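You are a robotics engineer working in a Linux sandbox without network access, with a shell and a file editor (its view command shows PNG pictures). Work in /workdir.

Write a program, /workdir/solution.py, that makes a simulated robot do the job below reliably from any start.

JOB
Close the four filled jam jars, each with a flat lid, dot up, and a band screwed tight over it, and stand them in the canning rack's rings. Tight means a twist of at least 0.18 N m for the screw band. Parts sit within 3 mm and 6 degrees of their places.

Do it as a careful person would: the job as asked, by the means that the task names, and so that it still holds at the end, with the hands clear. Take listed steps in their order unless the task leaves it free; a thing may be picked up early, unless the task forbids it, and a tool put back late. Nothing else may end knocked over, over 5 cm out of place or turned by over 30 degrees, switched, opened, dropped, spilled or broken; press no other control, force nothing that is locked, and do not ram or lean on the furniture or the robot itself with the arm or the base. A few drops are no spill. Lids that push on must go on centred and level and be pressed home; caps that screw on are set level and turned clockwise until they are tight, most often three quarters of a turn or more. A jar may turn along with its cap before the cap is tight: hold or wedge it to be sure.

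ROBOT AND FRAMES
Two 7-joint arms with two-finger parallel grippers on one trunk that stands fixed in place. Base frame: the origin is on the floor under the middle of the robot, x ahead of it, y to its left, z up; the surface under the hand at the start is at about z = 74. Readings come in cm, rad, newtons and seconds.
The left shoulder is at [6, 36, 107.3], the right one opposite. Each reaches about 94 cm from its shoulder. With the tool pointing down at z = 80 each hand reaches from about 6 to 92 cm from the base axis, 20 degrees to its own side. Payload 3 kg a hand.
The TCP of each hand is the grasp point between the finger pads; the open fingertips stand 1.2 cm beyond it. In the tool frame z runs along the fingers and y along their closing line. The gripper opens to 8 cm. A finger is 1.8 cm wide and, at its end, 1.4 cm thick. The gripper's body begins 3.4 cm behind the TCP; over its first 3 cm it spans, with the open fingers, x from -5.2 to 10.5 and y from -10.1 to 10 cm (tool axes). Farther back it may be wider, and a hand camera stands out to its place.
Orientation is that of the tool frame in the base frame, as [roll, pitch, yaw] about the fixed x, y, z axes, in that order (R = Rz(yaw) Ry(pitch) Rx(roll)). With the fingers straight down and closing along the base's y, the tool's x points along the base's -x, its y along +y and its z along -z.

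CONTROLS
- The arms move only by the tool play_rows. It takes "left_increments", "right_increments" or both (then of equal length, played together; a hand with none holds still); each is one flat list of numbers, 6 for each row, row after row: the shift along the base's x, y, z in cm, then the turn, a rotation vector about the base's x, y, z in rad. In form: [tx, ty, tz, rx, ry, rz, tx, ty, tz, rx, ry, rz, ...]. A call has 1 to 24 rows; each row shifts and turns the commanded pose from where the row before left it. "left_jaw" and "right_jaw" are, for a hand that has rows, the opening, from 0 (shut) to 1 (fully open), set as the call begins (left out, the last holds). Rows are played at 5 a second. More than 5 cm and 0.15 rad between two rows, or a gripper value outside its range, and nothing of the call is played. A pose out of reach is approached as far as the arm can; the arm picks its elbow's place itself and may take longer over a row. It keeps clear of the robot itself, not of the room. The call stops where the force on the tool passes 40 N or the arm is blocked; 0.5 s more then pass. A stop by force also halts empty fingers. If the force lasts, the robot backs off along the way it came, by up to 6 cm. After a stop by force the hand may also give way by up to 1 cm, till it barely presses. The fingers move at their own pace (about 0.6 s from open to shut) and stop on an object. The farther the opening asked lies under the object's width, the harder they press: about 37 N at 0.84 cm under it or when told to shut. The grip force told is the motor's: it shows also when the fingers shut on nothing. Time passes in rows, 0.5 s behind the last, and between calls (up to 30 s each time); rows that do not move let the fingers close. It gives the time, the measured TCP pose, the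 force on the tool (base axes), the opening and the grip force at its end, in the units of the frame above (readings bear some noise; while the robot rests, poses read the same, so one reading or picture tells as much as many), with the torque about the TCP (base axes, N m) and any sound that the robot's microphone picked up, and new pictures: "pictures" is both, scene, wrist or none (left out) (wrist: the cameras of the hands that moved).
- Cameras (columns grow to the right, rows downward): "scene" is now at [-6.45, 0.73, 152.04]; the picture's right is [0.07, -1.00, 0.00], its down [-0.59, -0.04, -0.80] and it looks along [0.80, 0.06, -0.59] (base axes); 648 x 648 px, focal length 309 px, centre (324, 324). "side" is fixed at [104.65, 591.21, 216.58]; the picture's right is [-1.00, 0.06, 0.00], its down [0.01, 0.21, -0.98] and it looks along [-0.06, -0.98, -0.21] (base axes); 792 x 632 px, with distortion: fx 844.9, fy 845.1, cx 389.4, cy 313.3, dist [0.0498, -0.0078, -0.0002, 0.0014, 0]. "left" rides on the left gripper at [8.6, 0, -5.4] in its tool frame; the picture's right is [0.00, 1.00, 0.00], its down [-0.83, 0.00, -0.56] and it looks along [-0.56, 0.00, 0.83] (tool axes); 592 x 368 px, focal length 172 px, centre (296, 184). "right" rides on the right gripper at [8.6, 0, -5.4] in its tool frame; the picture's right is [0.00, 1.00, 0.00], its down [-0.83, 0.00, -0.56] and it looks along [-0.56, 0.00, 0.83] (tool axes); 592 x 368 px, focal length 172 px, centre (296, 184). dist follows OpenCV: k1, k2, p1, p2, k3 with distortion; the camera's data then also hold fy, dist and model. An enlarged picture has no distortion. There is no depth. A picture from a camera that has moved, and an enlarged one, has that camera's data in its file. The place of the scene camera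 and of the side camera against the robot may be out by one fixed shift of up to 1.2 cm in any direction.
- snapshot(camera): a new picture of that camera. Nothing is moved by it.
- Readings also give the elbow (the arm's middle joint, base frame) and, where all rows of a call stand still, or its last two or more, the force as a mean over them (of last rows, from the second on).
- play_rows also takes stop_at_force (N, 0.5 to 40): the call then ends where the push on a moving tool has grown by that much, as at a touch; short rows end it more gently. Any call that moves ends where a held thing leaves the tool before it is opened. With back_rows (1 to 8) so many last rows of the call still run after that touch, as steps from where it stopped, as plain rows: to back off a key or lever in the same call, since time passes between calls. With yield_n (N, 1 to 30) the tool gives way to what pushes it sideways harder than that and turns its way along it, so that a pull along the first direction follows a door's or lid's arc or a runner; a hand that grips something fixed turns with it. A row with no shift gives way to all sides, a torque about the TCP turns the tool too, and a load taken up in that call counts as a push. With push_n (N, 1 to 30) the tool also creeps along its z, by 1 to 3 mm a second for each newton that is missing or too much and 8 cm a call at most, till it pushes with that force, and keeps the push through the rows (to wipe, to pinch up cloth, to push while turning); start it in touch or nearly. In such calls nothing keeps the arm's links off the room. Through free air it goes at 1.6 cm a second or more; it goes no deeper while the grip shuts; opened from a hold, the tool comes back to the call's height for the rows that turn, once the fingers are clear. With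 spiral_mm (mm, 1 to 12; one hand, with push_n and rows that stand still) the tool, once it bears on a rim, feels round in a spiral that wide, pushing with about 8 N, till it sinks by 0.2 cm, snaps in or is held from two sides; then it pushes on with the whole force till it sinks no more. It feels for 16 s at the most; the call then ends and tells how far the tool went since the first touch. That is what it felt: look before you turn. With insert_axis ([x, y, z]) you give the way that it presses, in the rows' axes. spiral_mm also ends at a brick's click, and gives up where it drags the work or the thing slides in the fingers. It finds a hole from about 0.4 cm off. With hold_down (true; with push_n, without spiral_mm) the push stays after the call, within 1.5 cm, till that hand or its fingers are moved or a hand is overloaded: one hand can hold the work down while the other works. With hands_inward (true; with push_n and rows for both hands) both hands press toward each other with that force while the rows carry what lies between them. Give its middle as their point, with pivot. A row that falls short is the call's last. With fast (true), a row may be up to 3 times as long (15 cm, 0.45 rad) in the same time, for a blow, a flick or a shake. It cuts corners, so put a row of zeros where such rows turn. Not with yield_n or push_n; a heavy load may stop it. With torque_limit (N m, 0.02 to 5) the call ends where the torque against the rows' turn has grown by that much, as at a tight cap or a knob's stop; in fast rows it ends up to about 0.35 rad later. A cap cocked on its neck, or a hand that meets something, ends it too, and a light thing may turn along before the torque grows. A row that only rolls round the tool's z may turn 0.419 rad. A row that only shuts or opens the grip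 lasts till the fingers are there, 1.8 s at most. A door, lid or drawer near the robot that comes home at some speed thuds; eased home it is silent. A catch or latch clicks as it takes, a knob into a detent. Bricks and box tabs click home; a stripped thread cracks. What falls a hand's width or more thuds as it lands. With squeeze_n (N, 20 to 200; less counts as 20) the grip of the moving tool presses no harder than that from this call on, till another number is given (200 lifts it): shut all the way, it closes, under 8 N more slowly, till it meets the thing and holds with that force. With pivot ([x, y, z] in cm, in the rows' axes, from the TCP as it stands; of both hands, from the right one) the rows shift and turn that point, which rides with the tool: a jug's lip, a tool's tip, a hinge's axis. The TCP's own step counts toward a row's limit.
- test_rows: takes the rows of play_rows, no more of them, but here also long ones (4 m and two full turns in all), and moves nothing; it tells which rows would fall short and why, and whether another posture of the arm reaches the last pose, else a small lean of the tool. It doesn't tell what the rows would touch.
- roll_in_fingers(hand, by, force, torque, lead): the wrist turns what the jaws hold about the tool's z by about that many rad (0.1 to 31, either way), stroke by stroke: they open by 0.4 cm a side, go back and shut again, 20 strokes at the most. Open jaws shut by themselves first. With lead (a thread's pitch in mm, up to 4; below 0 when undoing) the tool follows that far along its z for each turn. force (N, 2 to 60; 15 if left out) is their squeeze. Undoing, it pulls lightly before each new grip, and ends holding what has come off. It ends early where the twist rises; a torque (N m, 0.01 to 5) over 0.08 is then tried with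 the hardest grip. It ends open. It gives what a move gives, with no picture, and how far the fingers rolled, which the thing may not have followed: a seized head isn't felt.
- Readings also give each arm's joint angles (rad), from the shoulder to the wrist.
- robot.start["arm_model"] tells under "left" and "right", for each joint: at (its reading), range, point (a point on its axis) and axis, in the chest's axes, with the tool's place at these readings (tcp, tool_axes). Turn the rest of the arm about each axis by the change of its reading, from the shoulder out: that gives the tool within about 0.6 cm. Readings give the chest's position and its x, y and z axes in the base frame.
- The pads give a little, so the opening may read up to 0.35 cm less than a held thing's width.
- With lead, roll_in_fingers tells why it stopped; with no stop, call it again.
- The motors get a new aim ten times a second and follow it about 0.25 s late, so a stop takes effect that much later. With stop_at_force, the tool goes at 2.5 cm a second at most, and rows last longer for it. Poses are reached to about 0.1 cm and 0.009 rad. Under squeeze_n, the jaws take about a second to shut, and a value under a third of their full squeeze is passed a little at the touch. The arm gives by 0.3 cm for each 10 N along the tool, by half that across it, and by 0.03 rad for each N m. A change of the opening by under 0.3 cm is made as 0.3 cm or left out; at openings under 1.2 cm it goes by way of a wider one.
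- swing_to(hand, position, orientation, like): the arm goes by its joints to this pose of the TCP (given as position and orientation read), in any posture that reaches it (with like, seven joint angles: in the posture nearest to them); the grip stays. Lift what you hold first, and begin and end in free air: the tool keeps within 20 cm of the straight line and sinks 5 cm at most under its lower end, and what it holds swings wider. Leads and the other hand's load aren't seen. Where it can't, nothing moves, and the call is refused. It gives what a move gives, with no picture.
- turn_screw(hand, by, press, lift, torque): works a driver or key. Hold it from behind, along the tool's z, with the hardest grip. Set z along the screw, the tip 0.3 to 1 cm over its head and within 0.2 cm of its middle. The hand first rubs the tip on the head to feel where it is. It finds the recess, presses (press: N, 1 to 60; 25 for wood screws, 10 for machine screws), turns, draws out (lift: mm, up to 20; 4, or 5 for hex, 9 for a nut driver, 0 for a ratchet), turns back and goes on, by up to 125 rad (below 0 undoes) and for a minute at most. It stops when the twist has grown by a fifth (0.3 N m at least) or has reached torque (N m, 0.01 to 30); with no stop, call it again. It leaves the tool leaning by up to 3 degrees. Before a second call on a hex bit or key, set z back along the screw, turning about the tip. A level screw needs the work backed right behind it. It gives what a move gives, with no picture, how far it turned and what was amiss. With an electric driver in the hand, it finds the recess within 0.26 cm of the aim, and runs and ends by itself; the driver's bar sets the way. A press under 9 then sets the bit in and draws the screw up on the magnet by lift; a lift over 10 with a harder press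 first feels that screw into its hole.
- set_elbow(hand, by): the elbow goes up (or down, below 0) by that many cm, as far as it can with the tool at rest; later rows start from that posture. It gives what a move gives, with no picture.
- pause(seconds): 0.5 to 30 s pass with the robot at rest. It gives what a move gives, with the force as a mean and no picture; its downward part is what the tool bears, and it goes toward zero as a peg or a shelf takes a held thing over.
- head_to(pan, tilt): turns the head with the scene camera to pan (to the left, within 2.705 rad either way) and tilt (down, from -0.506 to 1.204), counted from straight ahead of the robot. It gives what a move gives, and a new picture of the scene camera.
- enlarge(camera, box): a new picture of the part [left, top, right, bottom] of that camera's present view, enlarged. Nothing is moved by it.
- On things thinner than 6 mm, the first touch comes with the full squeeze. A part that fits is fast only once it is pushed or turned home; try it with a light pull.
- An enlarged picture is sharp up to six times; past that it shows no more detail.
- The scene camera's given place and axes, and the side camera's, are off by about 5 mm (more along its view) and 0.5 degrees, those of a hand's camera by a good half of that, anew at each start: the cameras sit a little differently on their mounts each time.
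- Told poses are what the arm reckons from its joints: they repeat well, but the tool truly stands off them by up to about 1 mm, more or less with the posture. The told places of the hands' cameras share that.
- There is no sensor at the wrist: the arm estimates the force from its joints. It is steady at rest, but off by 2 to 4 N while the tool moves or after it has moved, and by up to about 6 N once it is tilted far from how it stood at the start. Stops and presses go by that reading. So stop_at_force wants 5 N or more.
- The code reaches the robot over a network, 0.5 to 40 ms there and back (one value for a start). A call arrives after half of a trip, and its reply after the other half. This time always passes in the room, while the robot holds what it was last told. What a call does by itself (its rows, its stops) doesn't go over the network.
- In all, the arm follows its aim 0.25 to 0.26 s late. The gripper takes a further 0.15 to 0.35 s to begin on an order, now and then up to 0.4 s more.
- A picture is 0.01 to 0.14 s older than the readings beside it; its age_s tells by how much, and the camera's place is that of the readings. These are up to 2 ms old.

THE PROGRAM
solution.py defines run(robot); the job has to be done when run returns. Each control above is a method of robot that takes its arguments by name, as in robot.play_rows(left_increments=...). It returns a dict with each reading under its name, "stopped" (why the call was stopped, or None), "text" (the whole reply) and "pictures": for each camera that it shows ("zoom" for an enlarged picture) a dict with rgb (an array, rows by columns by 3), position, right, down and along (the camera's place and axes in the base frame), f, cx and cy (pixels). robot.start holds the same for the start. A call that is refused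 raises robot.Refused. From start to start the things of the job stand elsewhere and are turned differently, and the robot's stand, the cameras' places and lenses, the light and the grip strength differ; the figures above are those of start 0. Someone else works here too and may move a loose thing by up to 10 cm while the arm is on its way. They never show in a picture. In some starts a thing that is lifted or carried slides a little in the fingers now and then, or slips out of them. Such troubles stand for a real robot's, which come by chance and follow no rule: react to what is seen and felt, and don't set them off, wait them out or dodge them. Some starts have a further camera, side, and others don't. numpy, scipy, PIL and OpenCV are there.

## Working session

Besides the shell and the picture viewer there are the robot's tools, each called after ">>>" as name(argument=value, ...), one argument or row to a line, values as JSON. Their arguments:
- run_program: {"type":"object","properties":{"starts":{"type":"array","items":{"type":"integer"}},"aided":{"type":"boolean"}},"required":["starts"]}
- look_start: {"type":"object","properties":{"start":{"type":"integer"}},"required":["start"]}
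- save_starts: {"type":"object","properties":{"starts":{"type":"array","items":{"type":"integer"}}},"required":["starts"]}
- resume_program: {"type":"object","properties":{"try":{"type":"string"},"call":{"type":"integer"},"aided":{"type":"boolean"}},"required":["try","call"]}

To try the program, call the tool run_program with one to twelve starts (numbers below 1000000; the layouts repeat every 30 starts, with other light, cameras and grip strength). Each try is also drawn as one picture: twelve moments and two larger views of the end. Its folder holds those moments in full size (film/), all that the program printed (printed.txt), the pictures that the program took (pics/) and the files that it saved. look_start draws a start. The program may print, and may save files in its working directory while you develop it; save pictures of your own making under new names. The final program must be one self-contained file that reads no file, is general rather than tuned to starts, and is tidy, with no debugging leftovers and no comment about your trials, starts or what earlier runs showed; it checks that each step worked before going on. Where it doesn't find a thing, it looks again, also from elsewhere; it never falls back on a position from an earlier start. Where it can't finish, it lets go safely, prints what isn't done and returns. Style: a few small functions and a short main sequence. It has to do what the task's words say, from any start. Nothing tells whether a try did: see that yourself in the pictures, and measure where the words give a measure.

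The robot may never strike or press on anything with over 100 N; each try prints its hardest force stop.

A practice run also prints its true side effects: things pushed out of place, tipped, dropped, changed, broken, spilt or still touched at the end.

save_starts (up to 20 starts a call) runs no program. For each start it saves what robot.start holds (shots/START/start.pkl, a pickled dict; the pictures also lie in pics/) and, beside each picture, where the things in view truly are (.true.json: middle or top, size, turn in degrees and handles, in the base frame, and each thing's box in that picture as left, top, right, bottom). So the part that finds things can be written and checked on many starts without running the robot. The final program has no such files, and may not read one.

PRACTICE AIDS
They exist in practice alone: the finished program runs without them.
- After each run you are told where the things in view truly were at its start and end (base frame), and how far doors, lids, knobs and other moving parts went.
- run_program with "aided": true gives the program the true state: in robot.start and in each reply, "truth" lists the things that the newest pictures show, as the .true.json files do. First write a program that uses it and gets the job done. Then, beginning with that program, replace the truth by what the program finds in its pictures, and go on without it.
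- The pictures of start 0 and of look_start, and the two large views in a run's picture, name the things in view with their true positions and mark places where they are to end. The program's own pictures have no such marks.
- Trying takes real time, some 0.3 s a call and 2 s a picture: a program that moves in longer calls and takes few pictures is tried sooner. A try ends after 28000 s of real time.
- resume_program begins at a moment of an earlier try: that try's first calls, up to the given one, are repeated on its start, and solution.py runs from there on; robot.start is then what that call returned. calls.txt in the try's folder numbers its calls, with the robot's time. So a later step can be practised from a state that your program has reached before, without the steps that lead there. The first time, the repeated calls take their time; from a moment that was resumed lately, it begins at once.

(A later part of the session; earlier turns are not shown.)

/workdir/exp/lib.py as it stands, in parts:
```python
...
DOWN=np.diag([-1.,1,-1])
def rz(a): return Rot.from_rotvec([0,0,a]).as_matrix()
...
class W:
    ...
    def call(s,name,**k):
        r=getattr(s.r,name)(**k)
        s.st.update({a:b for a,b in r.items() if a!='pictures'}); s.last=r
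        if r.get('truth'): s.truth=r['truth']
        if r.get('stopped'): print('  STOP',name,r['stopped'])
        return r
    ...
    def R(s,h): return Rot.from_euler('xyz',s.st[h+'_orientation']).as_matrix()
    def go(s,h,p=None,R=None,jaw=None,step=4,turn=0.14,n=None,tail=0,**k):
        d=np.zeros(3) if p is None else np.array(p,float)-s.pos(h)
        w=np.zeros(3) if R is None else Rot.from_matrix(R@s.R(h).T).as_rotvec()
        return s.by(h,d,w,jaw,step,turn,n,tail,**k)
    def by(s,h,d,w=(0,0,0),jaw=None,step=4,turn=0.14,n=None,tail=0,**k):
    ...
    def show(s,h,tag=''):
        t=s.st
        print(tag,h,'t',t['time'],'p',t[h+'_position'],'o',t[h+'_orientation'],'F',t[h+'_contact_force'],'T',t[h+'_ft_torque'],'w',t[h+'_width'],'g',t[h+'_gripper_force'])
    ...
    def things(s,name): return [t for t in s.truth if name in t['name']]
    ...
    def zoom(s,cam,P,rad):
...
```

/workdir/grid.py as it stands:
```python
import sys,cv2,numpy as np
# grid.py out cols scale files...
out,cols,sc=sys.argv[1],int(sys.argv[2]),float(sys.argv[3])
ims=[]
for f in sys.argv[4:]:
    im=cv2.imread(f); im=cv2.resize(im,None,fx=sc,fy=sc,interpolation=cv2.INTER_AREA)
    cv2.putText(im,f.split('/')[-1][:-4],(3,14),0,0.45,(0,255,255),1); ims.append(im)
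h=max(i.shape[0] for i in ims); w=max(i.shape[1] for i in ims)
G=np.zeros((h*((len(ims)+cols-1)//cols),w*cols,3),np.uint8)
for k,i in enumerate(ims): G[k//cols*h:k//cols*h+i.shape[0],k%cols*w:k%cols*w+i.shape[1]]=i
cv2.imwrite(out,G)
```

>>> resume_program(
  try="005_start26",
  call=38,
  aided=true,
)

```text
start 26: the program ran to its end; ended at 64 s after 17 calls; force stops 0; side effects: jam band1 is still touched; picture: runs/006_start26/film.png
truly, at the start (base frame, cm): canning rack middle [75.3, 2.0, 77.2], turned -90.0 degrees; filled jam jar middle [80.0, 19.0, 78.2], turned -120.0 degrees; flat jar lid middle [82.2, -14.5, 76.7], turned -90.0 degrees; filled jam jar middle [84.4, 28.7, 78.2], turned 152.0 degrees; flat jar lid middle [82.3, -22.5, 76.7], turned -90.0 degrees; filled jam jar middle [61.2, 24.0, 78.2], turned -134.0 degrees; flat jar lid middle [74.2, -14.5, 76.7], turned -90.0 degrees; filled jam jar middle [71.0, 32.7, 78.2], turned 173.0 degrees; flat jar lid middle [74.3, -22.5, 76.7], turned -90.0 degrees; screw band middle [78.9, -30.5, 75.5], turned -90.0 degrees; screw band middle [64.7, -13.1, 75.5], turned -90.0 degrees; screw band middle [61.4, -21.3, 75.5], turned -130.0 degrees; screw band middle [65.3, -30.8, 75.5], turned 67.0 degrees; lid stand middle [78.3, -18.5, 75.6], turned -90.0 degrees; canning board middle [73.1, 2.0, 74.4], turned -90.0 degrees
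truly, at the end (base frame, cm): canning rack middle [75.3, 2.0, 77.2], turned -90.0 degrees; filled jam jar middle [80.0, 19.0, 78.2], turned -120.0 degrees; flat jar lid middle [82.3, -14.5, 76.7], turned -90.0 degrees; filled jam jar middle [84.4, 28.7, 78.2], turned 152.0 degrees; flat jar lid middle [82.3, -22.5, 76.7], turned -90.0 degrees; filled jam jar middle [64.1, 13.8, 78.2], turned -138.0 degrees; flat jar lid middle [64.1, 13.8, 81.6], turned -93.0 degrees; filled jam jar middle [71.0, 32.7, 78.2], turned 173.0 degrees; flat jar lid middle [74.3, -22.5, 76.7], turned -90.0 degrees; screw band middle [78.9, -30.5, 75.5], turned -90.0 degrees; screw band middle [64.1, 13.8, 81.6], turned 112.0 degrees; screw band middle [61.4, -21.3, 75.5], turned -130.0 degrees; screw band middle [65.3, -30.8, 75.5], turned 67.0 degrees; canning board middle [73.1, 2.0, 74.4], turned -90.0 degrees; lid stand middle [78.3, -18.5, 75.6], turned -90.0 degrees; canning leaflet middle [99.8, 4.3, 87.3], turned -90.0 degrees
w 5.31 g 24.1
   | right joints allow a turn about the tool's z of: [2.618, -3.491]
   truth: filled jam jar [64.0, 13.7, 78.2] y-134.0 t0 z[74.8, 81.6]; flat jar lid [64.1, 13.7, 81.6] y-88.0 t0 z[81.3, 81.8]; screw band [64.0, 13.7, 81.8] y-111.0 t0 z[81.0, 82.5]
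turn right t 59.6 p [63.93, 13.76, 82.25] o [-3.137, 0.003, -2.368] F [-1.2, -2.5, 9.0] T [0.01, 0.12, -0.1] w 5.31 g 23.7
   | right joints allow a turn about the tool's z of: [2.269, -3.84]
   truth: filled jam jar [64.0, 13.8, 78.2] y-135.0 t0 z[74.8, 81.6]; flat jar lid [64.1, 13.7, 81.6] y-89.0 t0 z[81.3, 81.9]; screw band [64.1, 13.8, 81.7] y-134.0 t0 z[81.0, 82.5]
turn right t 60.5 p [64.0, 13.83, 82.23] o [-3.136, 0.005, -2.77] F [-3.0, -2.2, 10.7] T [0.27, -0.03, 0.05] w 5.31 g 23.6
   | right joints allow a turn about the tool's z of: [1.92, -4.363]
   truth: filled jam jar [64.1, 13.8, 78.2] y-135.0 t1 z[74.8, 81.7]; flat jar lid [64.2, 13.8, 81.6] y-89.0 t1 z[81.3, 81.9]; screw band [64.1, 13.8, 81.7] y-157.0 t1 z[81.0, 82.5]
turn right t 61.5 p [64.02, 13.85, 82.19] o [-3.14, 0.002, 3.112] F [-3.0, -0.8, 10.2] T [0.05, -0.24, 0.0] w 5.31 g 23.1
   | right joints allow a turn about the tool's z of: [1.396, -4.712]
   truth: filled jam jar [64.1, 13.8, 78.2] y-136.0 t1 z[74.8, 81.7]; flat jar lid [64.2, 13.8, 81.6] y-91.0 t1 z[81.3, 81.9]; screw band [64.1, 13.8, 81.7] y-180.0 t1 z[81.0, 82.5]
turn right t 62.5 p [64.0, 13.87, 82.16] o [3.14, 0.004, 2.717] F [-1.6, 1.3, 6.8] T [0.06, -0.08, 0.02] w 5.31 g 23.5
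   | right joints allow a turn about the tool's z of: [1.047, -5.061]
   truth: filled jam jar [64.1, 13.8, 78.2] y-138.0 t1 z[74.8, 81.6]; flat jar lid [64.2, 13.8, 81.6] y-92.0 t1 z[81.3, 81.9]; screw band [64.1, 13.8, 81.7] y157.0 t1 z[80.9, 82.4]
turn right t 63.4 p [63.98, 13.88, 82.12] o [3.136, 0.0, 2.313] F [-1.9, 2.4, 10.6] T [-0.01, -0.1, 0.05] w 5.31 g 23.4
   | right joints allow a turn about the tool's z of: [0.698, -5.411]
   truth: filled jam jar [64.1, 13.8, 78.2] y-138.0 t0 z[74.8, 81.6]; flat jar lid [64.2, 13.8, 81.6] y-92.0 t0 z[81.3, 81.9]; screw band [64.1, 13.8, 81.6] y134.0 t0 z[80.9, 82.4]
turn right t 64.4 p [64.0, 13.89, 82.07] o [3.136, -0.002, 1.916] F [0.8, 1.5, 8.0] T [0.19, -0.06, 0.08] w 5.31 g 23.7
   | right joints allow a turn about the tool's z of: [0.349, -5.934]
   truth: filled jam jar [64.1, 13.8, 78.2] y-138.0 t0 z[74.8, 81.6]; flat jar lid [64.1, 13.8, 81.6] y-93.0 t0 z[81.3, 81.9]; screw band [64.1, 13.8, 81.6] y112.0 t1 z[80.9, 82.4]
```

```bash
cd /workdir; head -6 runs/006_start26/printed.txt | cut -c1-500; tail -3 runs/006_start26/calls.txt; cat > exp/e3.py <<'E'
def run(robot):
    w=W(robot); L,Rr='left','right'; S=np.array([64,14.])
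    def rel():
        w.call('snapshot',camera='left')
        j=[t for t in w.things('jam jar') if abs(t['centre'][0]-64)<2 and abs(t['centre'][1]-14)<2][0]; b=[t for t in w.things('band') if t['centre'][2]>80][0]
        print('      jar',j['centre'],j['yaw'],j['tilt'],'band',b['centre'],b['yaw'],b['foot_top_z'],'rel',(b['yaw']-j['yaw'])%360)
    w.by(Rr,[0,0,0],jaw=6.3/8,n=2); w.by(Rr,[0,0,0],[0,0,5.0],turn=0.41); w.by(Rr,[0,0,0],jaw=0,n=2,squeeze_n=40); w.show(Rr,'regrip'); rel()
    for i in range(12):
        r=w.by(Rr,[0,0,0],[0,0,-0.4],n=2,push_n=12,torque_limit=0.25); w.show(Rr,'turn'); rel()
    w.zoom(L,[*S,81],4)
E
cat exp/lib.py exp/e3.py > solution.py
```

```text
  STOP play_rows stopped in row 2 (right hand): it sank and bears again, or is held from two sides; the commanded pose is now the measured one
spiral right t 57.6 p [63.96, 13.68, 82.29] o [-3.137, 0.002, -1.569] F [-0.3, -1.5, 2.8] T [0.3, -0.18, 0.02] w 5.31 g 24.3
   | right joints allow a turn about the tool's z of: [3.142, -3.142] / the right tool went since the first touch: [-0.14, -0.44, -0.59] / stopped in row 2 (right hand): it sank and bears again, or is held from two sides; the commanded pose is now the measured one
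   truth: filled jam jar [64.0, 13.7, 78.2] y-134.0 t0 z[74.8, 81.6]; flat jar lid [64.1, 13.7, 81.6] y-88.0 t0 z[81.3, 81.8]; screw band [64.0, 13.7, 81.8] y-88.0 t0 z[81.1, 82.5]
turn right t 58.6 p [63.95, 13.69, 82.26] o [-3.138, 0.002, -1.969] F [-2.3, -2.3, 7.6] T [0.02, 0.16, 0.05] w 5.31 g 24.1
   | right joints allow a turn about the tool's z of: [2.618, -3.491]
53 64.4 s play_rows
54 64.4 s snapshot
55 64.5 s enlarge
```

>>> resume_program(
  try="006_start26",
  call=55,
  aided=true,
)

```text
start 26: the program ran to its end; ended at 83 s after 29 calls; force stops 0; side effects: jam band1 is still touched; picture: runs/007_start26/film.png
truly, at the start (base frame, cm): canning rack middle [75.3, 2.0, 77.2], turned -90.0 degrees; filled jam jar middle [80.0, 19.0, 78.2], turned -120.0 degrees; flat jar lid middle [82.2, -14.5, 76.7], turned -90.0 degrees; filled jam jar middle [84.4, 28.7, 78.2], turned 152.0 degrees; flat jar lid middle [82.3, -22.5, 76.7], turned -90.0 degrees; filled jam jar middle [61.2, 24.0, 78.2], turned -134.0 degrees; flat jar lid middle [74.2, -14.5, 76.7], turned -90.0 degrees; filled jam jar middle [71.0, 32.7, 78.2], turned 173.0 degrees; flat jar lid middle [74.3, -22.5, 76.7], turned -90.0 degrees; screw band middle [78.9, -30.5, 75.5], turned -90.0 degrees; screw band middle [64.7, -13.1, 75.5], turned -90.0 degrees; screw band middle [61.4, -21.3, 75.5], turned -130.0 degrees; screw band middle [65.3, -30.8, 75.5], turned 67.0 degrees; lid stand middle [78.3, -18.5, 75.6], turned -90.0 degrees; canning board middle [73.1, 2.0, 74.4], turned -90.0 degrees
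truly, at the end (base frame, cm): canning rack middle [75.3, 2.0, 77.2], turned -90.0 degrees; filled jam jar middle [80.0, 19.0, 78.2], turned -120.0 degrees; flat jar lid middle [82.2, -14.5, 76.7], turned -90.0 degrees; filled jam jar middle [84.4, 28.7, 78.2], turned 152.0 degrees; flat jar lid middle [82.3, -22.5, 76.7], turned -90.0 degrees; filled jam jar middle [64.0, 13.8, 78.2], turned -172.0 degrees; flat jar lid middle [64.1, 13.8, 81.6], turned -126.0 degrees; filled jam jar middle [71.0, 32.7, 78.2], turned 173.0 degrees; flat jar lid middle [74.3, -22.5, 76.7], turned -90.0 degrees; screw band middle [78.9, -30.5, 75.5], turned -90.0 degrees; screw band middle [64.0, 13.8, 81.4], turned -163.0 degrees; screw band middle [61.4, -21.3, 75.5], turned -130.0 degrees; screw band middle [65.3, -30.8, 75.5], turned 67.0 degrees; canning board middle [73.1, 2.0, 74.4], turned -90.0 degrees; lid stand middle [78.3, -18.5, 75.6], turned -90.0 degrees; canning leaflet middle [99.8, 4.3, 87.3], turned -90.0 degrees
0.232] F [-1.2, 1.5, 7.8] T [-0.17, -0.18, -0.09] w 5.29 g 40.2
      jar [64.4, 13.8, 78.2] -145.0 1 band [64.4, 13.8, 81.6] 89.0 [80.9, 82.4] rel 234.0
turn right t 73.1 p [64.12, 13.85, 81.43] o [3.141, -0.005, -0.169] F [0.9, 0.0, 11.5] T [0.03, -0.02, -0.07] w 5.29 g 39.9
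      jar [64.4, 13.8, 78.2] -146.0 1 band [64.4, 13.8, 81.6] 66.0 [80.8, 82.4] rel 212.0
turn right t 74.1 p [64.15, 13.86, 81.41] o [-3.135, -0.002, -0.565] F [0.1, 0.8, 9.8] T [-0.2, 0.17, -0.08] w 5.29 g 40.0
      jar [64.4, 13.8, 78.2] -148.0 1 band [64.4, 13.7, 81.6] 43.0 [80.8, 82.4] rel 191.0
turn right t 75.0 p [64.17, 13.88, 81.38] o [-3.133, 0.0, -0.969] F [1.4, 2.2, 11.4] T [0.06, 0.1, -0.13] w 5.29 g 39.9
      jar [64.4, 13.7, 78.2] -149.0 1 band [64.3, 13.7, 81.6] 20.0 [80.8, 82.4] rel 169.0
turn right t 76.0 p [64.26, 13.83, 81.35] o [-3.135, 0.002, -1.374] F [3.5, 1.9, 10.1] T [0.09, 0.13, -0.06] w 5.29 g 40.1
      jar [64.4, 13.6, 78.2] -152.0 1 band [64.4, 13.6, 81.5] -3.0 [80.8, 82.3] rel 149.0
turn right t 77.0 p [64.32, 13.83, 81.33] o [-3.135, 0.003, -1.768] F [1.3, 0.0, 13.2] T [0.12, -0.15, -0.06] w 5.29 g 39.8
      jar [64.4, 13.6, 78.2] -153.0 1 band [64.3, 13.6, 81.5] -25.0 [80.7, 82.3] rel 128.0
turn right t 77.9 p [64.39, 13.72, 81.31] o [-3.138, 0.005, -2.17] F [3.8, -0.8, 11.4] T [0.23, 0.08, -0.08] w 5.29 g 39.3
      jar [64.4, 13.5, 78.2] -157.0 1 band [64.3, 13.5, 81.5] -49.0 [80.7, 82.3] rel 108.0
turn right t 78.9 p [64.39, 13.64, 81.27] o [-3.14, 0.007, -2.569] F [3.2, -3.2, 12.9] T [0.01, -0.09, 0.03] w 5.29 g 40.0
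      jar [64.4, 13.5, 78.2] -158.0 1 band [64.3, 13.5, 81.5] -71.0 [80.7, 82.3] rel 87.0
turn right t 79.8 p [64.44, 13.57, 81.24] o [3.14, 0.005, -2.97] F [2.3, -4.7, 10.6] T [0.05, -0.12, -0.03] w 5.29 g 39.8
      jar [64.3, 13.5, 78.2] -159.0 1 band [64.3, 13.5, 81.4] -94.0 [80.7, 82.2] rel 65.0
turn right t 80.8 p [64.4, 13.56, 81.23] o [-3.136, 0.005, 2.911] F [1.5, -6.1, 12.8] T [0.15, -0.18, -0.16] w 5.29 g 39.7
      jar [64.3, 13.5, 78.2] -161.0 1 band [64.3, 13.6, 81.4] -117.0 [80.6, 82.2] rel 44.0
turn right t 81.8 p [64.28, 13.55, 81.2] o [-3.138, 0.007, 2.512] F [0.3, -7.7, 10.8] T [0.11, -0.08, -0.06] w 5.29 g 40.2
      jar [64.1, 13.6, 78.2] -165.0 1 band [64.2, 13.7, 81.4] -140.0 [80.6, 82.2] rel 25.0
turn right t 82.7 p [64.1, 13.64, 81.17] o [-3.138, 0.003, 2.114] F [-3.2, -6.4, 10.6] T [0.12, -0.13, -0.06] w 5.29 g 40.0
      jar [64.0, 13.8, 78.2] -172.0 1 band [64.0, 13.8, 81.4] -163.0 [80.6, 82.2] rel 9.0
```

```bash
cd /workdir; cut -c1-220 $(ls -d runs/* | tail -1)/printed.txt
```

```text
regrip right t 71.2 p [63.95, 13.71, 81.49] o [3.14, 0.0, 0.632] F [-0.2, 0.1, 1.4] T [0.04, -0.04, -0.01] w 5.29 g 40.4
      jar [64.2, 13.8, 78.2] -139.0 1 band [64.2, 13.7, 81.6] 112.0 [80.9, 82.4] rel 251.0
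turn right t 72.1 p [64.14, 13.78, 81.48] o [-3.142, -0.002, 0.232] F [-1.2, 1.5, 7.8] T [-0.17, -0.18, -0.09] w 5.29 g 40.2
      jar [64.4, 13.8, 78.2] -145.0 1 band [64.4, 13.8, 81.6] 89.0 [80.9, 82.4] rel 234.0
turn right t 73.1 p [64.12, 13.85, 81.43] o [3.141, -0.005, -0.169] F [0.9, 0.0, 11.5] T [0.03, -0.02, -0.07] w 5.29 g 39.9
      jar [64.4, 13.8, 78.2] -146.0 1 band [64.4, 13.8, 81.6] 66.0 [80.8, 82.4] rel 212.0
turn right t 74.1 p [64.15, 13.86, 81.41] o [-3.135, -0.002, -0.565] F [0.1, 0.8, 9.8] T [-0.2, 0.17, -0.08] w 5.29 g 40.0
      jar [64.4, 13.8, 78.2] -148.0 1 band [64.4, 13.7, 81.6] 43.0 [80.8, 82.4] rel 191.0
turn right t 75.0 p [64.17, 13.88, 81.38] o [-3.133, 0.0, -0.969] F [1.4, 2.2, 11.4] T [0.06, 0.1, -0.13] w 5.29 g 39.9
      jar [64.4, 13.7, 78.2] -149.0 1 band [64.3, 13.7, 81.6] 20.0 [80.8, 82.4] rel 169.0
turn right t 76.0 p [64.26, 13.83, 81.35] o [-3.135, 0.002, -1.374] F [3.5, 1.9, 10.1] T [0.09, 0.13, -0.06] w 5.29 g 40.1
      jar [64.4, 13.6, 78.2] -152.0 1 band [64.4, 13.6, 81.5] -3.0 [80.8, 82.3] rel 149.0
turn right t 77.0 p [64.32, 13.83, 81.33] o [-3.135, 0.003, -1.768] F [1.3, 0.0, 13.2] T [0.12, -0.15, -0.06] w 5.29 g 39.8
      jar [64.4, 13.6, 78.2] -153.0 1 band [64.3, 13.6, 81.5] -25.0 [80.7, 82.3] rel 128.0
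turn right t 77.9 p [64.39, 13.72, 81.31] o [-3.138, 0.005, -2.17] F [3.8, -0.8, 11.4] T [0.23, 0.08, -0.08] w 5.29 g 39.3
      jar [64.4, 13.5, 78.2] -157.0 1 band [64.3, 13.5, 81.5] -49.0 [80.7, 82.3] rel 108.0
turn right t 78.9 p [64.39, 13.64, 81.27] o [-3.14, 0.007, -2.569] F [3.2, -3.2, 12.9] T [0.01, -0.09, 0.03] w 5.29 g 40.0
      jar [64.4, 13.5, 78.2] -158.0 1 band [64.3, 13.5, 81.5] -71.0 [80.7, 82.3] rel 87.0
turn right t 79.8 p [64.44, 13.57, 81.24] o [3.14, 0.005, -2.97] F [2.3, -4.7, 10.6] T [0.05, -0.12, -0.03] w 5.29 g 39.8
      jar [64.3, 13.5, 78.2] -159.0 1 band [64.3, 13.5, 81.4] -94.0 [80.7, 82.2] rel 65.0
turn right t 80.8 p [64.4, 13.56, 81.23] o [-3.136, 0.005, 2.911] F [1.5, -6.1, 12.8] T [0.15, -0.18, -0.16] w 5.29 g 39.7
      jar [64.3, 13.5, 78.2] -161.0 1 band [64.3, 13.6, 81.4] -117.0 [80.6, 82.2] rel 44.0
turn right t 81.8 p [64.28, 13.55, 81.2] o [-3.138, 0.007, 2.512] F [0.3, -7.7, 10.8] T [0.11, -0.08, -0.06] w 5.29 g 40.2
      jar [64.1, 13.6, 78.2] -165.0 1 band [64.2, 13.7, 81.4] -140.0 [80.6, 82.2] rel 25.0
turn right t 82.7 p [64.1, 13.64, 81.17] o [-3.138, 0.003, 2.114] F [-3.2, -6.4, 10.6] T [0.12, -0.13, -0.06] w 5.29 g 40.0
      jar [64.0, 13.8, 78.2] -172.0 1 band [64.0, 13.8, 81.4] -163.0 [80.6, 82.2] rel 9.0
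```

```bash
cd /workdir; tail -1 runs/007_start26/calls.txt; cat > exp/e4.py <<'E'
def run(robot):
    w=W(robot); L,Rr='left','right'; S=np.array([64,14.])
    def rel():
        w.call('snapshot',camera='left')
        j=[t for t in w.things('jam jar') if abs(t['centre'][0]-64)<2 and abs(t['centre'][1]-14)<2][0]; b=[t for t in w.things('band') if t['centre'][2]>80][0]
        print('      jar',j['centre'],j['yaw'],j['tilt'],'band',b['centre'],b['yaw'],b['foot_top_z'],'rel',(b['yaw']-j['yaw'])%360)
        return np.array(b['centre'])
    w.by(Rr,[0,0,0],jaw=6.6/8,n=2); w.by(Rr,[0,0,1.0]); w.by(Rr,[0,0,0],[0,0,4.0],turn=0.41); c=rel()
    w.go(Rr,c+[0,0,0.4]); w.go(Rr,c+[0,0,0.4]); w.by(Rr,[0,0,0],jaw=0,n=2,squeeze_n=40); w.show(Rr,'regrip'); rel()
    r=w.by(Rr,[0,0,0],n=4,push_n=25); w.show(Rr,'push')
    w.call('pause',seconds=3); w.show(Rr,'pause')
    for i in range(12):
        r=w.by(Rr,[0,0,0],[0,0,-0.2],n=2,push_n=25,torque_limit=0.35); w.show(Rr,'turn'); w.call('pause',seconds=2); w.show(Rr,'pause'); rel()
    w.zoom(L,[*S,81],4)
E
cat exp/lib.py exp/e4.py > solution.py
```

```text
84 82.8 s enlarge
```

>>> resume_program(
  try="007_start26",
  call=84,
  aided=true,
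)

```text
start 26: the program ran to its end; ended at 139 s after 47 calls; force stops 0; side effects: jam band1 is still touched; picture: runs/008_start26/film.png
truly, at the start (base frame, cm): canning rack middle [75.3, 2.0, 77.2], turned -90.0 degrees; filled jam jar middle [80.0, 19.0, 78.2], turned -120.0 degrees; flat jar lid middle [82.2, -14.5, 76.7], turned -90.0 degrees; filled jam jar middle [84.4, 28.7, 78.2], turned 152.0 degrees; flat jar lid middle [82.3, -22.5, 76.7], turned -90.0 degrees; filled jam jar middle [61.2, 24.0, 78.2], turned -134.0 degrees; flat jar lid middle [74.2, -14.5, 76.7], turned -90.0 degrees; filled jam jar middle [71.0, 32.7, 78.2], turned 173.0 degrees; flat jar lid middle [74.3, -22.5, 76.7], turned -90.0 degrees; screw band middle [78.9, -30.5, 75.5], turned -90.0 degrees; screw band middle [64.7, -13.1, 75.5], turned -90.0 degrees; screw band middle [61.4, -21.3, 75.5], turned -130.0 degrees; screw band middle [65.3, -30.8, 75.5], turned 67.0 degrees; lid stand middle [78.3, -18.5, 75.6], turned -90.0 degrees; canning board middle [73.1, 2.0, 74.4], turned -90.0 degrees
truly, at the end (base frame, cm): canning rack middle [75.4, 2.0, 77.2], turned -90.0 degrees; filled jam jar middle [80.1, 19.1, 78.2], turned -120.0 degrees; flat jar lid middle [82.3, -14.4, 76.7], turned -90.0 degrees; filled jam jar middle [84.5, 28.8, 78.2], turned 152.0 degrees; flat jar lid middle [82.3, -22.4, 76.7], turned -90.0 degrees; filled jam jar middle [65.2, 14.3, 78.2], turned 125.0 degrees; flat jar lid middle [65.3, 14.2, 81.6], turned 171.0 degrees; filled jam jar middle [71.1, 32.8, 78.2], turned 173.0 degrees; flat jar lid middle [74.3, -22.5, 76.7], turned -90.0 degrees; screw band middle [78.9, -30.5, 75.5], turned -90.0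 degrees; screw band middle [65.2, 14.3, 81.3], turned 76.0 degrees; screw band middle [61.4, -21.3, 75.5], turned -130.0 degrees; screw band middle [65.3, -30.7, 75.5], turned 67.0 degrees; canning board middle [73.2, 2.0, 74.4], turned -90.0 degrees; canning leaflet middle [99.8, 4.3, 87.3], turned -90.0 degrees; lid stand middle [78.3, -18.5, 75.6], turned -90.0 degrees
.2, 14.0, 78.2] -172.0 0 band [64.2, 14.0, 81.3] 139.0 [80.6, 82.0] rel 311.0
turn right t 118.2 p [64.34, 13.92, 81.23] o [3.142, 0.003, -1.468] F [-4.7, -4.4, 19.2] T [-0.01, 0.14, 0.07] w 5.22 g 37.9
pause right t 120.7 p [64.36, 13.93, 81.23] o [-3.141, 0.003, -1.471] F [-3.9, -3.2, 18.4] T [-0.02, 0.15, -0.06] w 5.22 g 38.0
      jar [64.4, 14.1, 78.2] 176.0 0 band [64.4, 14.1, 81.3] 127.0 [80.6, 82.0] rel 311.0
turn right t 121.7 p [64.57, 13.86, 81.22] o [-3.138, 0.005, -1.662] F [-1.6, -3.4, 25.0] T [-0.29, 0.07, 0.05] w 5.22 g 38.1
pause right t 124.2 p [64.56, 13.88, 81.22] o [-3.136, 0.007, -1.667] F [-1.8, -4.2, 23.0] T [-0.03, 0.05, -0.15] w 5.22 g 38.5
      jar [64.7, 14.1, 78.2] 165.0 0 band [64.6, 14.1, 81.3] 116.0 [80.6, 82.0] rel 311.0
  STOP play_rows stopped in row 2 (right hand): the torque grew by the amount asked; the commanded pose is now the measured one
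turn right t 125.5 p [64.58, 13.76, 81.23] o [-3.137, 0.009, -1.859] F [1.1, -2.0, 0.3] T [0.31, -0.04, -0.05] w 5.22 g 38.0
pause right t 128.0 p [64.56, 13.79, 81.24] o [-3.137, 0.009, -1.859] F [1.4, -2.4, 0.8] T [0.29, -0.06, -0.06] w 5.22 g 38.4
      jar [64.7, 14.0, 78.2] 154.0 0 band [64.7, 14.0, 81.3] 105.0 [80.6, 82.0] rel 311.0
turn right t 129.0 p [64.59, 14.07, 81.23] o [-3.14, 0.012, -2.051] F [-4.4, -4.7, 20.4] T [0.17, 0.35, 0.11] w 5.22 g 38.2
pause right t 131.5 p [64.61, 14.09, 81.23] o [-3.14, 0.014, -2.056] F [-3.3, -3.9, 19.9] T [0.18, 0.32, -0.06] w 5.22 g 38.3
      jar [64.8, 14.3, 78.2] 143.0 0 band [64.8, 14.3, 81.3] 94.0 [80.6, 82.0] rel 311.0
  STOP play_rows stopped in row 2 (right hand): the torque grew by the amount asked; the commanded pose is now the measured one
turn right t 132.7 p [64.72, 14.15, 81.22] o [3.141, 0.014, -2.18] F [-0.9, 0.0, 1.7] T [0.24, -0.01, -0.08] w 5.22 g 37.9
pause right t 135.3 p [64.75, 14.11, 81.22] o [3.14, 0.014, -2.182] F [-1.1, 0.5, 0.9] T [0.28, 0.0, -0.11] w 5.22 g 38.8
      jar [64.9, 14.3, 78.2] 136.0 0 band [64.9, 14.3, 81.3] 87.0 [80.6, 82.0] rel 311.0
  STOP play_rows stopped in row 2 (right hand): the torque grew by the amount asked; the commanded pose is now the measured one
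turn right t 136.6 p [65.0, 14.14, 81.2] o [-3.142, 0.014, -2.368] F [-1.1, -1.3, 1.6] T [0.21, -0.05, -0.04] w 5.22 g 38.0
pause right t 139.1 p [65.0, 14.14, 81.2] o [-3.142, 0.016, -2.368] F [-0.4, -1.6, 0.7] T [0.2, -0.06, -0.01] w 5.22 g 38.4
      jar [65.2, 14.3, 78.2] 125.0 0 band [65.2, 14.3, 81.3] 76.0 [80.6, 82.0] rel 311.0
```

```bash
cd /workdir; cut -c1-220 $(ls -d runs/* | tail -1)/printed.txt | head -12
```

```text
      jar [64.0, 13.7, 78.2] -172.0 0 band [64.0, 13.7, 81.3] -163.0 [80.6, 82.1] rel 9.0
regrip right t 91.3 p [63.98, 13.69, 81.69] o [-3.142, -0.002, -0.171] F [0.1, -1.0, 2.0] T [0.12, -0.01, 0.0] w 5.26 g 40.3
      jar [63.9, 13.7, 78.2] -172.0 0 band [63.9, 13.7, 81.4] -163.0 [80.6, 82.1] rel 9.0
push right t 92.7 p [64.08, 13.77, 81.63] o [-3.138, -0.007, -0.173] F [-6.5, -5.7, 22.9] T [-0.09, 0.03, -0.09] w 5.27 g 39.9
pause right t 96.2 p [64.12, 13.78, 81.61] o [-3.136, -0.009, -0.171] F [-5.3, -4.4, 22.0] T [-0.07, 0.03, -0.05] w 5.26 g 39.7
turn right t 97.2 p [64.16, 13.74, 81.31] o [-3.138, -0.004, -0.368] F [-4.1, -5.1, 19.5] T [-0.12, 0.1, 0.02] w 5.24 g 39.0
pause right t 99.7 p [64.18, 13.76, 81.31] o [-3.137, -0.002, -0.368] F [-3.3, -4.1, 19.5] T [-0.12, 0.1, -0.01] w 5.24 g 37.7
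      jar [64.0, 13.8, 78.2] -172.0 0 band [64.0, 13.8, 81.3] -170.0 [80.6, 82.0] rel 2.0
turn right t 100.6 p [64.19, 13.75, 81.29] o [-3.14, 0.0, -0.567] F [-7.1, -7.4, 26.3] T [-0.25, 0.27, 0.19] w 5.24 g 38.6
pause right t 103.2 p [64.2, 13.78, 81.29] o [-3.136, -0.002, -0.569] F [-2.7, -3.4, 24.3] T [-0.19, 0.26, 0.18] w 5.22 g 38.2
      jar [64.1, 13.8, 78.2] -172.0 0 band [64.1, 13.8, 81.3] 178.0 [80.6, 82.0] rel 350.0
turn right t 104.1 p [64.18, 13.75, 81.27] o [-3.136, -0.002, -0.77] F [-3.0, -6.7, 25.9] T [-0.11, 0.35, 0.0] w 5.22 g 38.2
```

```bash
cd /workdir; cut -c1-220 $(ls -d runs/* | tail -1)/printed.txt | sed -n 12,28p; python3 grid.py v/a.png 1 1 runs/008_start26/pics/*zoom.png
```

```text
turn right t 104.1 p [64.18, 13.75, 81.27] o [-3.136, -0.002, -0.77] F [-3.0, -6.7, 25.9] T [-0.11, 0.35, 0.0] w 5.22 g 38.2
pause right t 106.7 p [64.19, 13.78, 81.27] o [-3.136, -0.002, -0.772] F [-2.1, -4.2, 25.1] T [-0.09, 0.36, -0.01] w 5.22 g 38.6
      jar [64.1, 13.9, 78.2] -172.0 0 band [64.1, 13.9, 81.3] 167.0 [80.6, 82.0] rel 339.0
turn right t 107.6 p [64.18, 13.76, 81.26] o [-3.138, 0.0, -0.969] F [-4.4, -5.0, 25.3] T [-0.13, 0.56, -0.06] w 5.22 g 38.8
pause right t 110.1 p [64.19, 13.78, 81.26] o [-3.136, 0.0, -0.969] F [-1.6, -3.7, 24.4] T [-0.12, 0.56, -0.04] w 5.22 g 38.1
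      jar [64.1, 13.9, 78.2] -172.0 0 band [64.1, 13.9, 81.3] 156.0 [80.6, 82.0] rel 328.0
turn right t 111.1 p [64.17, 13.76, 81.24] o [-3.138, 0.002, -1.167] F [-5.8, -5.3, 24.7] T [-0.1, 0.3, 0.01] w 5.22 g 38.7
pause right t 113.6 p [64.19, 13.79, 81.24] o [-3.137, 0.003, -1.169] F [-2.9, -4.0, 23.7] T [-0.09, 0.29, 0.0] w 5.22 g 38.4
      jar [64.2, 13.9, 78.2] -172.0 0 band [64.2, 13.9, 81.3] 144.0 [80.6, 82.0] rel 316.0
  STOP play_rows stopped in row 2 (right hand): the torque grew by the amount asked; the commanded pose is now the measured one
turn right t 114.7 p [64.23, 13.79, 81.22] o [3.141, 0.002, -1.27] F [-1.8, -2.5, 1.5] T [0.42, -0.11, -0.02] w 5.22 g 38.7
pause right t 117.2 p [64.24, 13.79, 81.22] o [3.14, 0.002, -1.272] F [-2.2, -1.8, 0.0] T [0.39, -0.1, -0.02] w 5.22 g 37.5
      jar [64.2, 14.0, 78.2] -172.0 0 band [64.2, 14.0, 81.3] 139.0 [80.6, 82.0] rel 311.0
turn right t 118.2 p [64.34, 13.92, 81.23] o [3.142, 0.003, -1.468] F [-4.7, -4.4, 19.2] T [-0.01, 0.14, 0.07] w 5.22 g 37.9
pause right t 120.7 p [64.36, 13.93, 81.23] o [-3.141, 0.003, -1.471] F [-3.9, -3.2, 18.4] T [-0.02, 0.15, -0.06] w 5.22 g 38.0
      jar [64.4, 14.1, 78.2] 176.0 0 band [64.4, 14.1, 81.3] 127.0 [80.6, 82.0] rel 311.0
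turn right t 121.7 p [64.57, 13.86, 81.22] o [-3.138, 0.005, -1.662] F [-1.6, -3.4, 25.0] T [-0.29, 0.07, 0.05] w 5.22 g 38.1
```

```bash
cd /workdir; tail -1 runs/008_start26/calls.txt; cat > exp/e5.py <<'E'
def run(robot):
    w=W(robot); L,Rr='left','right'; S=np.array([64,14.])
    def rel(tag=''):
        w.call('snapshot',camera='left')
        j=[t for t in w.things('jam jar') if abs(t['centre'][0]-64)<4 and abs(t['centre'][1]-14)<4][0]; b=[t for t in w.things('band') if t['centre'][2]>80][0]
        if tag: print('   ',tag,'jar',j['centre'],j['yaw'],j['tilt'],'band z',b['foot_top_z'],'rel',(b['yaw']-j['yaw'])%360)
        return np.array(b['centre'])
    def regrip(yaw):
        w.by(Rr,[0,0,0],jaw=7/8,n=2); w.by(Rr,[0,0,2.0]); c=rel()
        for k in range(2):
            cur=np.arctan2(w.R(Rr)[1,0],w.R(Rr)[0,0])
            q=w.st['right_joint angles'][6]
            w.by(Rr,[0,0,0],[0,0,-(yaw-q)],turn=0.41)
        Rd=rz(np.arctan2(w.R(Rr)[1,0],w.R(Rr)[0,0])+np.pi)@DOWN
        w.go(Rr,c+[0,0,0.4],Rd); w.go(Rr,c+[0,0,0.4],Rd); w.by(Rr,[0,0,0],jaw=0,n=2,squeeze_n=200); w.show(Rr,'regrip'); print(w.st['right_joint angles'])
    import builtins
    def turn(a,push,lim,n=3):
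        y0=w.st['right_orientation'][2]
        k=dict(torque_limit=lim) if lim else {}
        r=w.r.play_rows(right_increments=[0,0,0,0,0,0]*3+[0,0,0,0,0,a/n]*n,push_n=push,**k); w.st.update(r)
        dy=(w.st['right_orientation'][2]-y0+np.pi)%(2*np.pi)-np.pi
        print(f"push {push} lim {lim} turned {dy:.3f} z {w.st['right_position'][2]} F {w.st['right_contact_force']} Tz {w.st['right_ft_torque'][2]}", 'STOP '+r['stopped'][:50] if r['stopped'] else '', r.get('sound',''))
    regrip(0)
    for push in (5,10,15,20,25,30):
        turn(0.2,push,None); rel('back')
    regrip(-2)
    for i in range(5):
        turn(-0.3,30,0.3); rel('fwd')
    for push in (10,20,30):
        regrip(-2)
        for lim in (0.15,0.2,0.25,0.3,0.35,0.4,0.5,0.6,0.7):
            turn(-0.2,push,lim)
        rel('after')
    regrip(0)
    for push in (5,10,15,20,25,30):
        turn(0.2,push,None); rel('back')
    w.by(Rr,[0,0,0],jaw=7/8,n=2); w.by(Rr,[0,0,4.0])
    for lim in (0.05,0.1,0.15,0.2,0.25):
        for a in (-.8,.8):
            r=w.by(Rr,[0,0,0],[0,0,a],n=8,torque_limit=lim); print('air',lim,a,bool(r['stopped']))
E
cat exp/lib.py exp/e5.py > solution.py
```

```text
131 139.1 s enlarge
```

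>>> resume_program(
  try="008_start26",
  call=131,
  aided=true,
)

```text
start 26: the program crashed; ended at 245 s after 92 calls; force stops 0; side effects: jam band1 is still touched; picture: runs/009_start26/film.png
truly, at the start (base frame, cm): canning rack middle [75.3, 2.0, 77.2], turned -90.0 degrees; filled jam jar middle [80.0, 19.0, 78.2], turned -120.0 degrees; flat jar lid middle [82.2, -14.5, 76.7], turned -90.0 degrees; filled jam jar middle [84.4, 28.7, 78.2], turned 152.0 degrees; flat jar lid middle [82.3, -22.5, 76.7], turned -90.0 degrees; filled jam jar middle [61.2, 24.0, 78.2], turned -134.0 degrees; flat jar lid middle [74.2, -14.5, 76.7], turned -90.0 degrees; filled jam jar middle [71.0, 32.7, 78.2], turned 173.0 degrees; flat jar lid middle [74.3, -22.5, 76.7], turned -90.0 degrees; screw band middle [78.9, -30.5, 75.5], turned -90.0 degrees; screw band middle [64.7, -13.1, 75.5], turned -90.0 degrees; screw band middle [61.4, -21.3, 75.5], turned -130.0 degrees; screw band middle [65.3, -30.8, 75.5], turned 67.0 degrees; lid stand middle [78.3, -18.5, 75.6], turned -90.0 degrees; canning board middle [73.1, 2.0, 74.4], turned -90.0 degrees
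truly, at the end (base frame, cm): canning rack middle [75.4, 2.1, 77.2], turned -90.0 degrees; filled jam jar middle [80.1, 19.1, 78.2], turned -120.0 degrees; flat jar lid middle [82.3, -14.4, 76.7], turned -90.0 degrees; filled jam jar middle [84.6, 28.8, 78.2], turned 152.0 degrees; flat jar lid middle [82.4, -22.4, 76.7], turned -90.0 degrees; filled jam jar middle [68.0, 16.8, 78.2], turned -105.0 degrees; flat jar lid middle [68.0, 16.8, 81.6], turned -59.0 degrees; filled jam jar middle [71.1, 32.8, 78.2], turned 173.0 degrees; flat jar lid middle [74.4, -22.4, 76.7], turned -90.0 degrees; screw band middle [78.9, -30.4, 75.5], turned -90.0 degrees; screw band middle [68.0, 16.8, 81.3], turned -155.0 degrees; screw band middle [61.5, -21.2, 75.5], turned -130.0 degrees; screw band middle [65.3, -30.7, 75.5], turned 67.0 degrees; canning board middle [73.2, 2.1, 74.4], turned -90.0 degrees; canning leaflet middle [99.8, 4.3, 87.3], turned -90.0 degrees; lid stand middle [78.3, -18.4, 75.6], turned -90.0 degrees
, 1.6] T [-0.01, -0.08, -0.13] w 5.26 g 40.2
[0.511, 1.232, 0.415, 0.812, -0.429, 1.159, -2.002]
push 20 lim 0.15 turned -0.128 z 81.4 F [-0.5, -0.4, 0.8] Tz 0.01 STOP stopped in row 6 (right hand): the torque grew by  
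push 20 lim 0.2 turned -0.106 z 81.42 F [-1.0, -1.2, 2.4] Tz 0.02 STOP stopped in row 6 (right hand): the torque grew by  
push 20 lim 0.25 turned -0.193 z 81.4 F [-2.1, -2.9, 17.2] Tz 0.1  
push 20 lim 0.3 turned -0.201 z 81.4 F [-0.4, -3.5, 20.6] Tz 0.09  
push 20 lim 0.35 turned -0.194 z 81.39 F [-1.6, -4.3, 19.4] Tz 0.05  
push 20 lim 0.4 turned -0.204 z 81.38 F [-4.8, -9.5, 21.1] Tz 0.18  
push 20 lim 0.5 turned -0.197 z 81.38 F [-2.7, -7.0, 21.7] Tz 0.1  
push 20 lim 0.6 turned -0.204 z 81.38 F [-7.1, -6.0, 20.3] Tz 0.04  
push 20 lim 0.7 turned -0.200 z 81.38 F [-2.3, -1.7, 19.6] Tz 0.24  
    after jar [67.1, 15.9, 78.2] -50.0 0 band z [80.6, 82.0] rel 310.0
regrip right t 230.5 p [67.08, 15.95, 81.65] o [-3.14, 0.002, -0.318] F [-0.1, 0.0, 0.0] T [0.15, -0.1, 0.03] w 5.24 g 40.0
[0.557, 1.306, 0.391, 0.66, -0.4, 1.223, -2.018]
push 30 lim 0.15 turned -0.040 z 81.4 F [-0.5, -1.5, 1.8] Tz 0.05 STOP stopped in row 5 (right hand): the torque grew by  
push 30 lim 0.2 turned -0.192 z 81.36 F [-3.2, 3.2, 26.2] Tz 0.1  
push 30 lim 0.25 turned -0.134 z 81.33 F [1.4, -0.1, 2.7] Tz -0.12 STOP stopped in row 6 (right hand): the torque grew by  
push 30 lim 0.3 turned -0.002 z 81.33 F [0.8, -1.2, 17.9] Tz -0.13  
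push 30 lim 0.35 turned -0.071 z 81.31 F [-1.0, -1.5, 3.5] Tz 0.01 STOP stopped in row 6 (right hand): the torque grew by  
push 30 lim 0.4 turned -0.002 z 81.3 F [-3.8, -3.5, 20.8] Tz 0.01  
push 30 lim 0.5 turned -0.189 z 81.29 F [-3.6, 0.1, 28.5] Tz 0.05  
push 30 lim 0.6 turned -0.197 z 81.23 F [-2.2, -2.7, 30.0] Tz 0.22  
push 30 lim 0.7 turned -0.200 z 81.25 F [1.4, 2.5, 29.0] Tz 0.36  
Traceback (most recent call last):
  File "solution.py", line 83, in run
    rel('after')
    ~~~^^^^^^^^^
  File "solution.py", line 55, in rel
    j=[t for t in w.things('jam jar') if abs(t['centre'][0]-64)<4 and abs(t['centre'][1]-14)<4][0]; b=[t for t in w.things('band') if t['centre'][2]>80][0]
      ~~~~~~~~~~~~~~~~~~~~~~~~~~~~~~~~~~~~~~~~~~~~~~~~~~~~~~~~~~~~~~~~~~~~~~~~~~~~~~~~~~~~~~~~~^^^
IndexError: list index out of range
```

```bash
cd /workdir; cut -c1-170 $(ls -d runs/* | tail -1)/printed.txt | head -62
```

```text
regrip right t 146.0 p [65.12, 14.32, 81.65] o [3.136, -0.004, -2.368] F [0.1, -0.9, 0.6] T [0.18, -0.05, -0.05] w 5.22 g 40.2
[0.611, 1.084, 0.159, 1.03, -0.155, 1.042, -0.007]
push 5 lim None turned 0.194 z 81.64 F [-0.9, 1.9, 4.1] Tz -0.16  
    back jar [65.2, 14.6, 78.2] 136.0 0 band z [80.6, 82.0] rel 311.0
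push 10 lim None turned 0.200 z 81.66 F [-1.7, 4.1, 9.2] Tz -0.27  
    back jar [65.0, 14.7, 78.2] 148.0 0 band z [80.6, 82.0] rel 311.0
push 15 lim None turned 0.199 z 81.63 F [-6.8, 2.1, 15.9] Tz -0.16  
    back jar [65.0, 14.7, 78.2] 159.0 0 band z [80.6, 82.0] rel 311.0
push 20 lim None turned 0.197 z 81.62 F [-2.4, -0.1, 19.0] Tz -0.26  
    back jar [65.3, 14.6, 78.2] 170.0 0 band z [80.6, 82.0] rel 311.0
push 25 lim None turned 0.206 z 81.62 F [-4.8, -2.5, 24.8] Tz -0.15  
    back jar [65.3, 14.6, 78.2] 171.0 0 band z [80.6, 82.0] rel 322.0
push 30 lim None turned 0.197 z 81.59 F [-5.5, -4.3, 30.2] Tz -0.13  
    back jar [65.3, 14.6, 78.2] 171.0 0 band z [80.6, 82.0] rel 334.0
regrip right t 164.9 p [65.51, 14.64, 81.76] o [-3.136, 0.0, -0.258] F [-0.4, -0.6, -0.4] T [0.08, -0.06, -0.08] w 5.27 g 39.9
[0.449, 1.154, 0.466, 0.984, -0.476, 1.093, -2.002]
push 30 lim 0.3 turned -0.295 z 81.24 F [-8.8, -10.5, 27.7] Tz 0.05  
    fwd jar [65.5, 14.7, 78.2] 171.0 0 band z [80.6, 82.0] rel 319.0
push 30 lim 0.3 turned -0.236 z 81.24 F [-1.1, -2.4, 2.3] Tz -0.09 STOP stopped in row 6 (right hand): the torque grew by  
    fwd jar [65.8, 14.7, 78.2] 166.0 0 band z [80.6, 82.0] rel 311.0
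push 30 lim 0.3 turned -0.014 z 81.22 F [-0.9, -1.4, 5.1] Tz -0.02 STOP stopped in row 5 (right hand): the torque grew by  
    fwd jar [65.7, 14.8, 78.2] 165.0 0 band z [80.6, 82.0] rel 311.0
push 30 lim 0.3 turned -0.234 z 81.22 F [-2.2, -2.1, 4.3] Tz 0.01 STOP stopped in row 6 (right hand): the torque grew by  
    fwd jar [66.2, 14.9, 78.2] 152.0 0 band z [80.6, 82.0] rel 311.0
push 30 lim 0.3 turned -0.188 z 81.22 F [-0.1, -0.3, 4.5] Tz -0.06 STOP stopped in row 6 (right hand): the torque grew by  
    fwd jar [66.4, 15.1, 78.2] 141.0 0 band z [80.6, 82.0] rel 311.0
regrip right t 182.3 p [66.41, 15.11, 81.72] o [3.139, -0.007, -0.295] F [0.5, 0.8, 0.7] T [0.01, -0.04, 0.0] w 5.27 g 39.6
[0.497, 1.213, 0.428, 0.852, -0.449, 1.15, -1.997]
push 10 lim 0.15 turned -0.200 z 81.71 F [-1.2, -0.7, 9.6] Tz 0.0  
push 10 lim 0.2 turned -0.199 z 81.69 F [0.7, 0.2, 8.7] Tz 0.04  
push 10 lim 0.25 turned -0.200 z 81.69 F [-0.5, -2.4, 11.4] Tz 0.28  
push 10 lim 0.3 turned -0.200 z 81.66 F [-1.8, 0.0, 10.1] Tz 0.04  
push 10 lim 0.35 turned -0.198 z 81.66 F [-1.7, -0.6, 10.7] Tz 0.04  
push 10 lim 0.4 turned -0.202 z 81.66 F [1.8, 0.1, 10.0] Tz 0.11  
push 10 lim 0.5 turned -0.204 z 81.66 F [-0.2, 0.7, 9.7] Tz -0.02  
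push 10 lim 0.6 turned -0.192 z 81.65 F [1.3, -3.6, 10.4] Tz 0.07  
push 10 lim 0.7 turned -0.208 z 81.66 F [0.9, -0.3, 9.0] Tz -0.04  
    after jar [66.6, 15.4, 78.2] 38.0 0 band z [80.6, 82.0] rel 311.0
regrip right t 206.6 p [66.63, 15.39, 81.63] o [-3.14, -0.004, -0.302] F [0.1, -1.1, 1.6] T [-0.01, -0.08, -0.13] w 5.26 g 40.2
[0.511, 1.232, 0.415, 0.812, -0.429, 1.159, -2.002]
push 20 lim 0.15 turned -0.128 z 81.4 F [-0.5, -0.4, 0.8] Tz 0.01 STOP stopped in row 6 (right hand): the torque grew by  
push 20 lim 0.2 turned -0.106 z 81.42 F [-1.0, -1.2, 2.4] Tz 0.02 STOP stopped in row 6 (right hand): the torque grew by  
push 20 lim 0.25 turned -0.193 z 81.4 F [-2.1, -2.9, 17.2] Tz 0.1  
push 20 lim 0.3 turned -0.201 z 81.4 F [-0.4, -3.5, 20.6] Tz 0.09  
push 20 lim 0.35 turned -0.194 z 81.39 F [-1.6, -4.3, 19.4] Tz 0.05  
push 20 lim 0.4 turned -0.204 z 81.38 F [-4.8, -9.5, 21.1] Tz 0.18  
push 20 lim 0.5 turned -0.197 z 81.38 F [-2.7, -7.0, 21.7] Tz 0.1  
push 20 lim 0.6 turned -0.204 z 81.38 F [-7.1, -6.0, 20.3] Tz 0.04  
push 20 lim 0.7 turned -0.200 z 81.38 F [-2.3, -1.7, 19.6] Tz 0.24  
    after jar [67.1, 15.9, 78.2] -50.0 0 band z [80.6, 82.0] rel 310.0
regrip right t 230.5 p [67.08, 15.95, 81.65] o [-3.14, 0.002, -0.318] F [-0.1, 0.0, 0.0] T [0.15, -0.1, 0.03] w 5.24 g 40.0
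[0.557, 1.306, 0.391, 0.66, -0.4, 1.223, -2.018]
push 30 lim 0.15 turned -0.040 z 81.4 F [-0.5, -1.5, 1.8] Tz 0.05 STOP stopped in row 5 (right hand): the torque grew by  
push 30 lim 0.2 turned -0.192 z 81.36 F [-3.2, 3.2, 26.2] Tz 0.1  
push 30 lim 0.25 turned -0.134 z 81.33 F [1.4, -0.1, 2.7] Tz -0.12 STOP stopped in row 6 (right hand): the torque grew by  
push 30 lim 0.3 turned -0.002 z 81.33 F [0.8, -1.2, 17.9] Tz -0.13  
push 30 lim 0.35 turned -0.071 z 81.31 F [-1.0, -1.5, 3.5] Tz 0.01 STOP stopped in row 6 (right hand): the torque grew by  
push 30 lim 0.4 turned -0.002 z 81.3 F [-3.8, -3.5, 20.8] Tz 0.01  
push 30 lim 0.5 turned -0.189 z 81.29 F [-3.6, 0.1, 28.5] Tz 0.05  
push 30 lim 0.6 turned -0.197 z 81.23 F [-2.2, -2.7, 30.0] Tz 0.22  
push 30 lim 0.7 turned -0.200 z 81.25 F [1.4, 2.5, 29.0] Tz 0.36  
Traceback (most recent call last):
```

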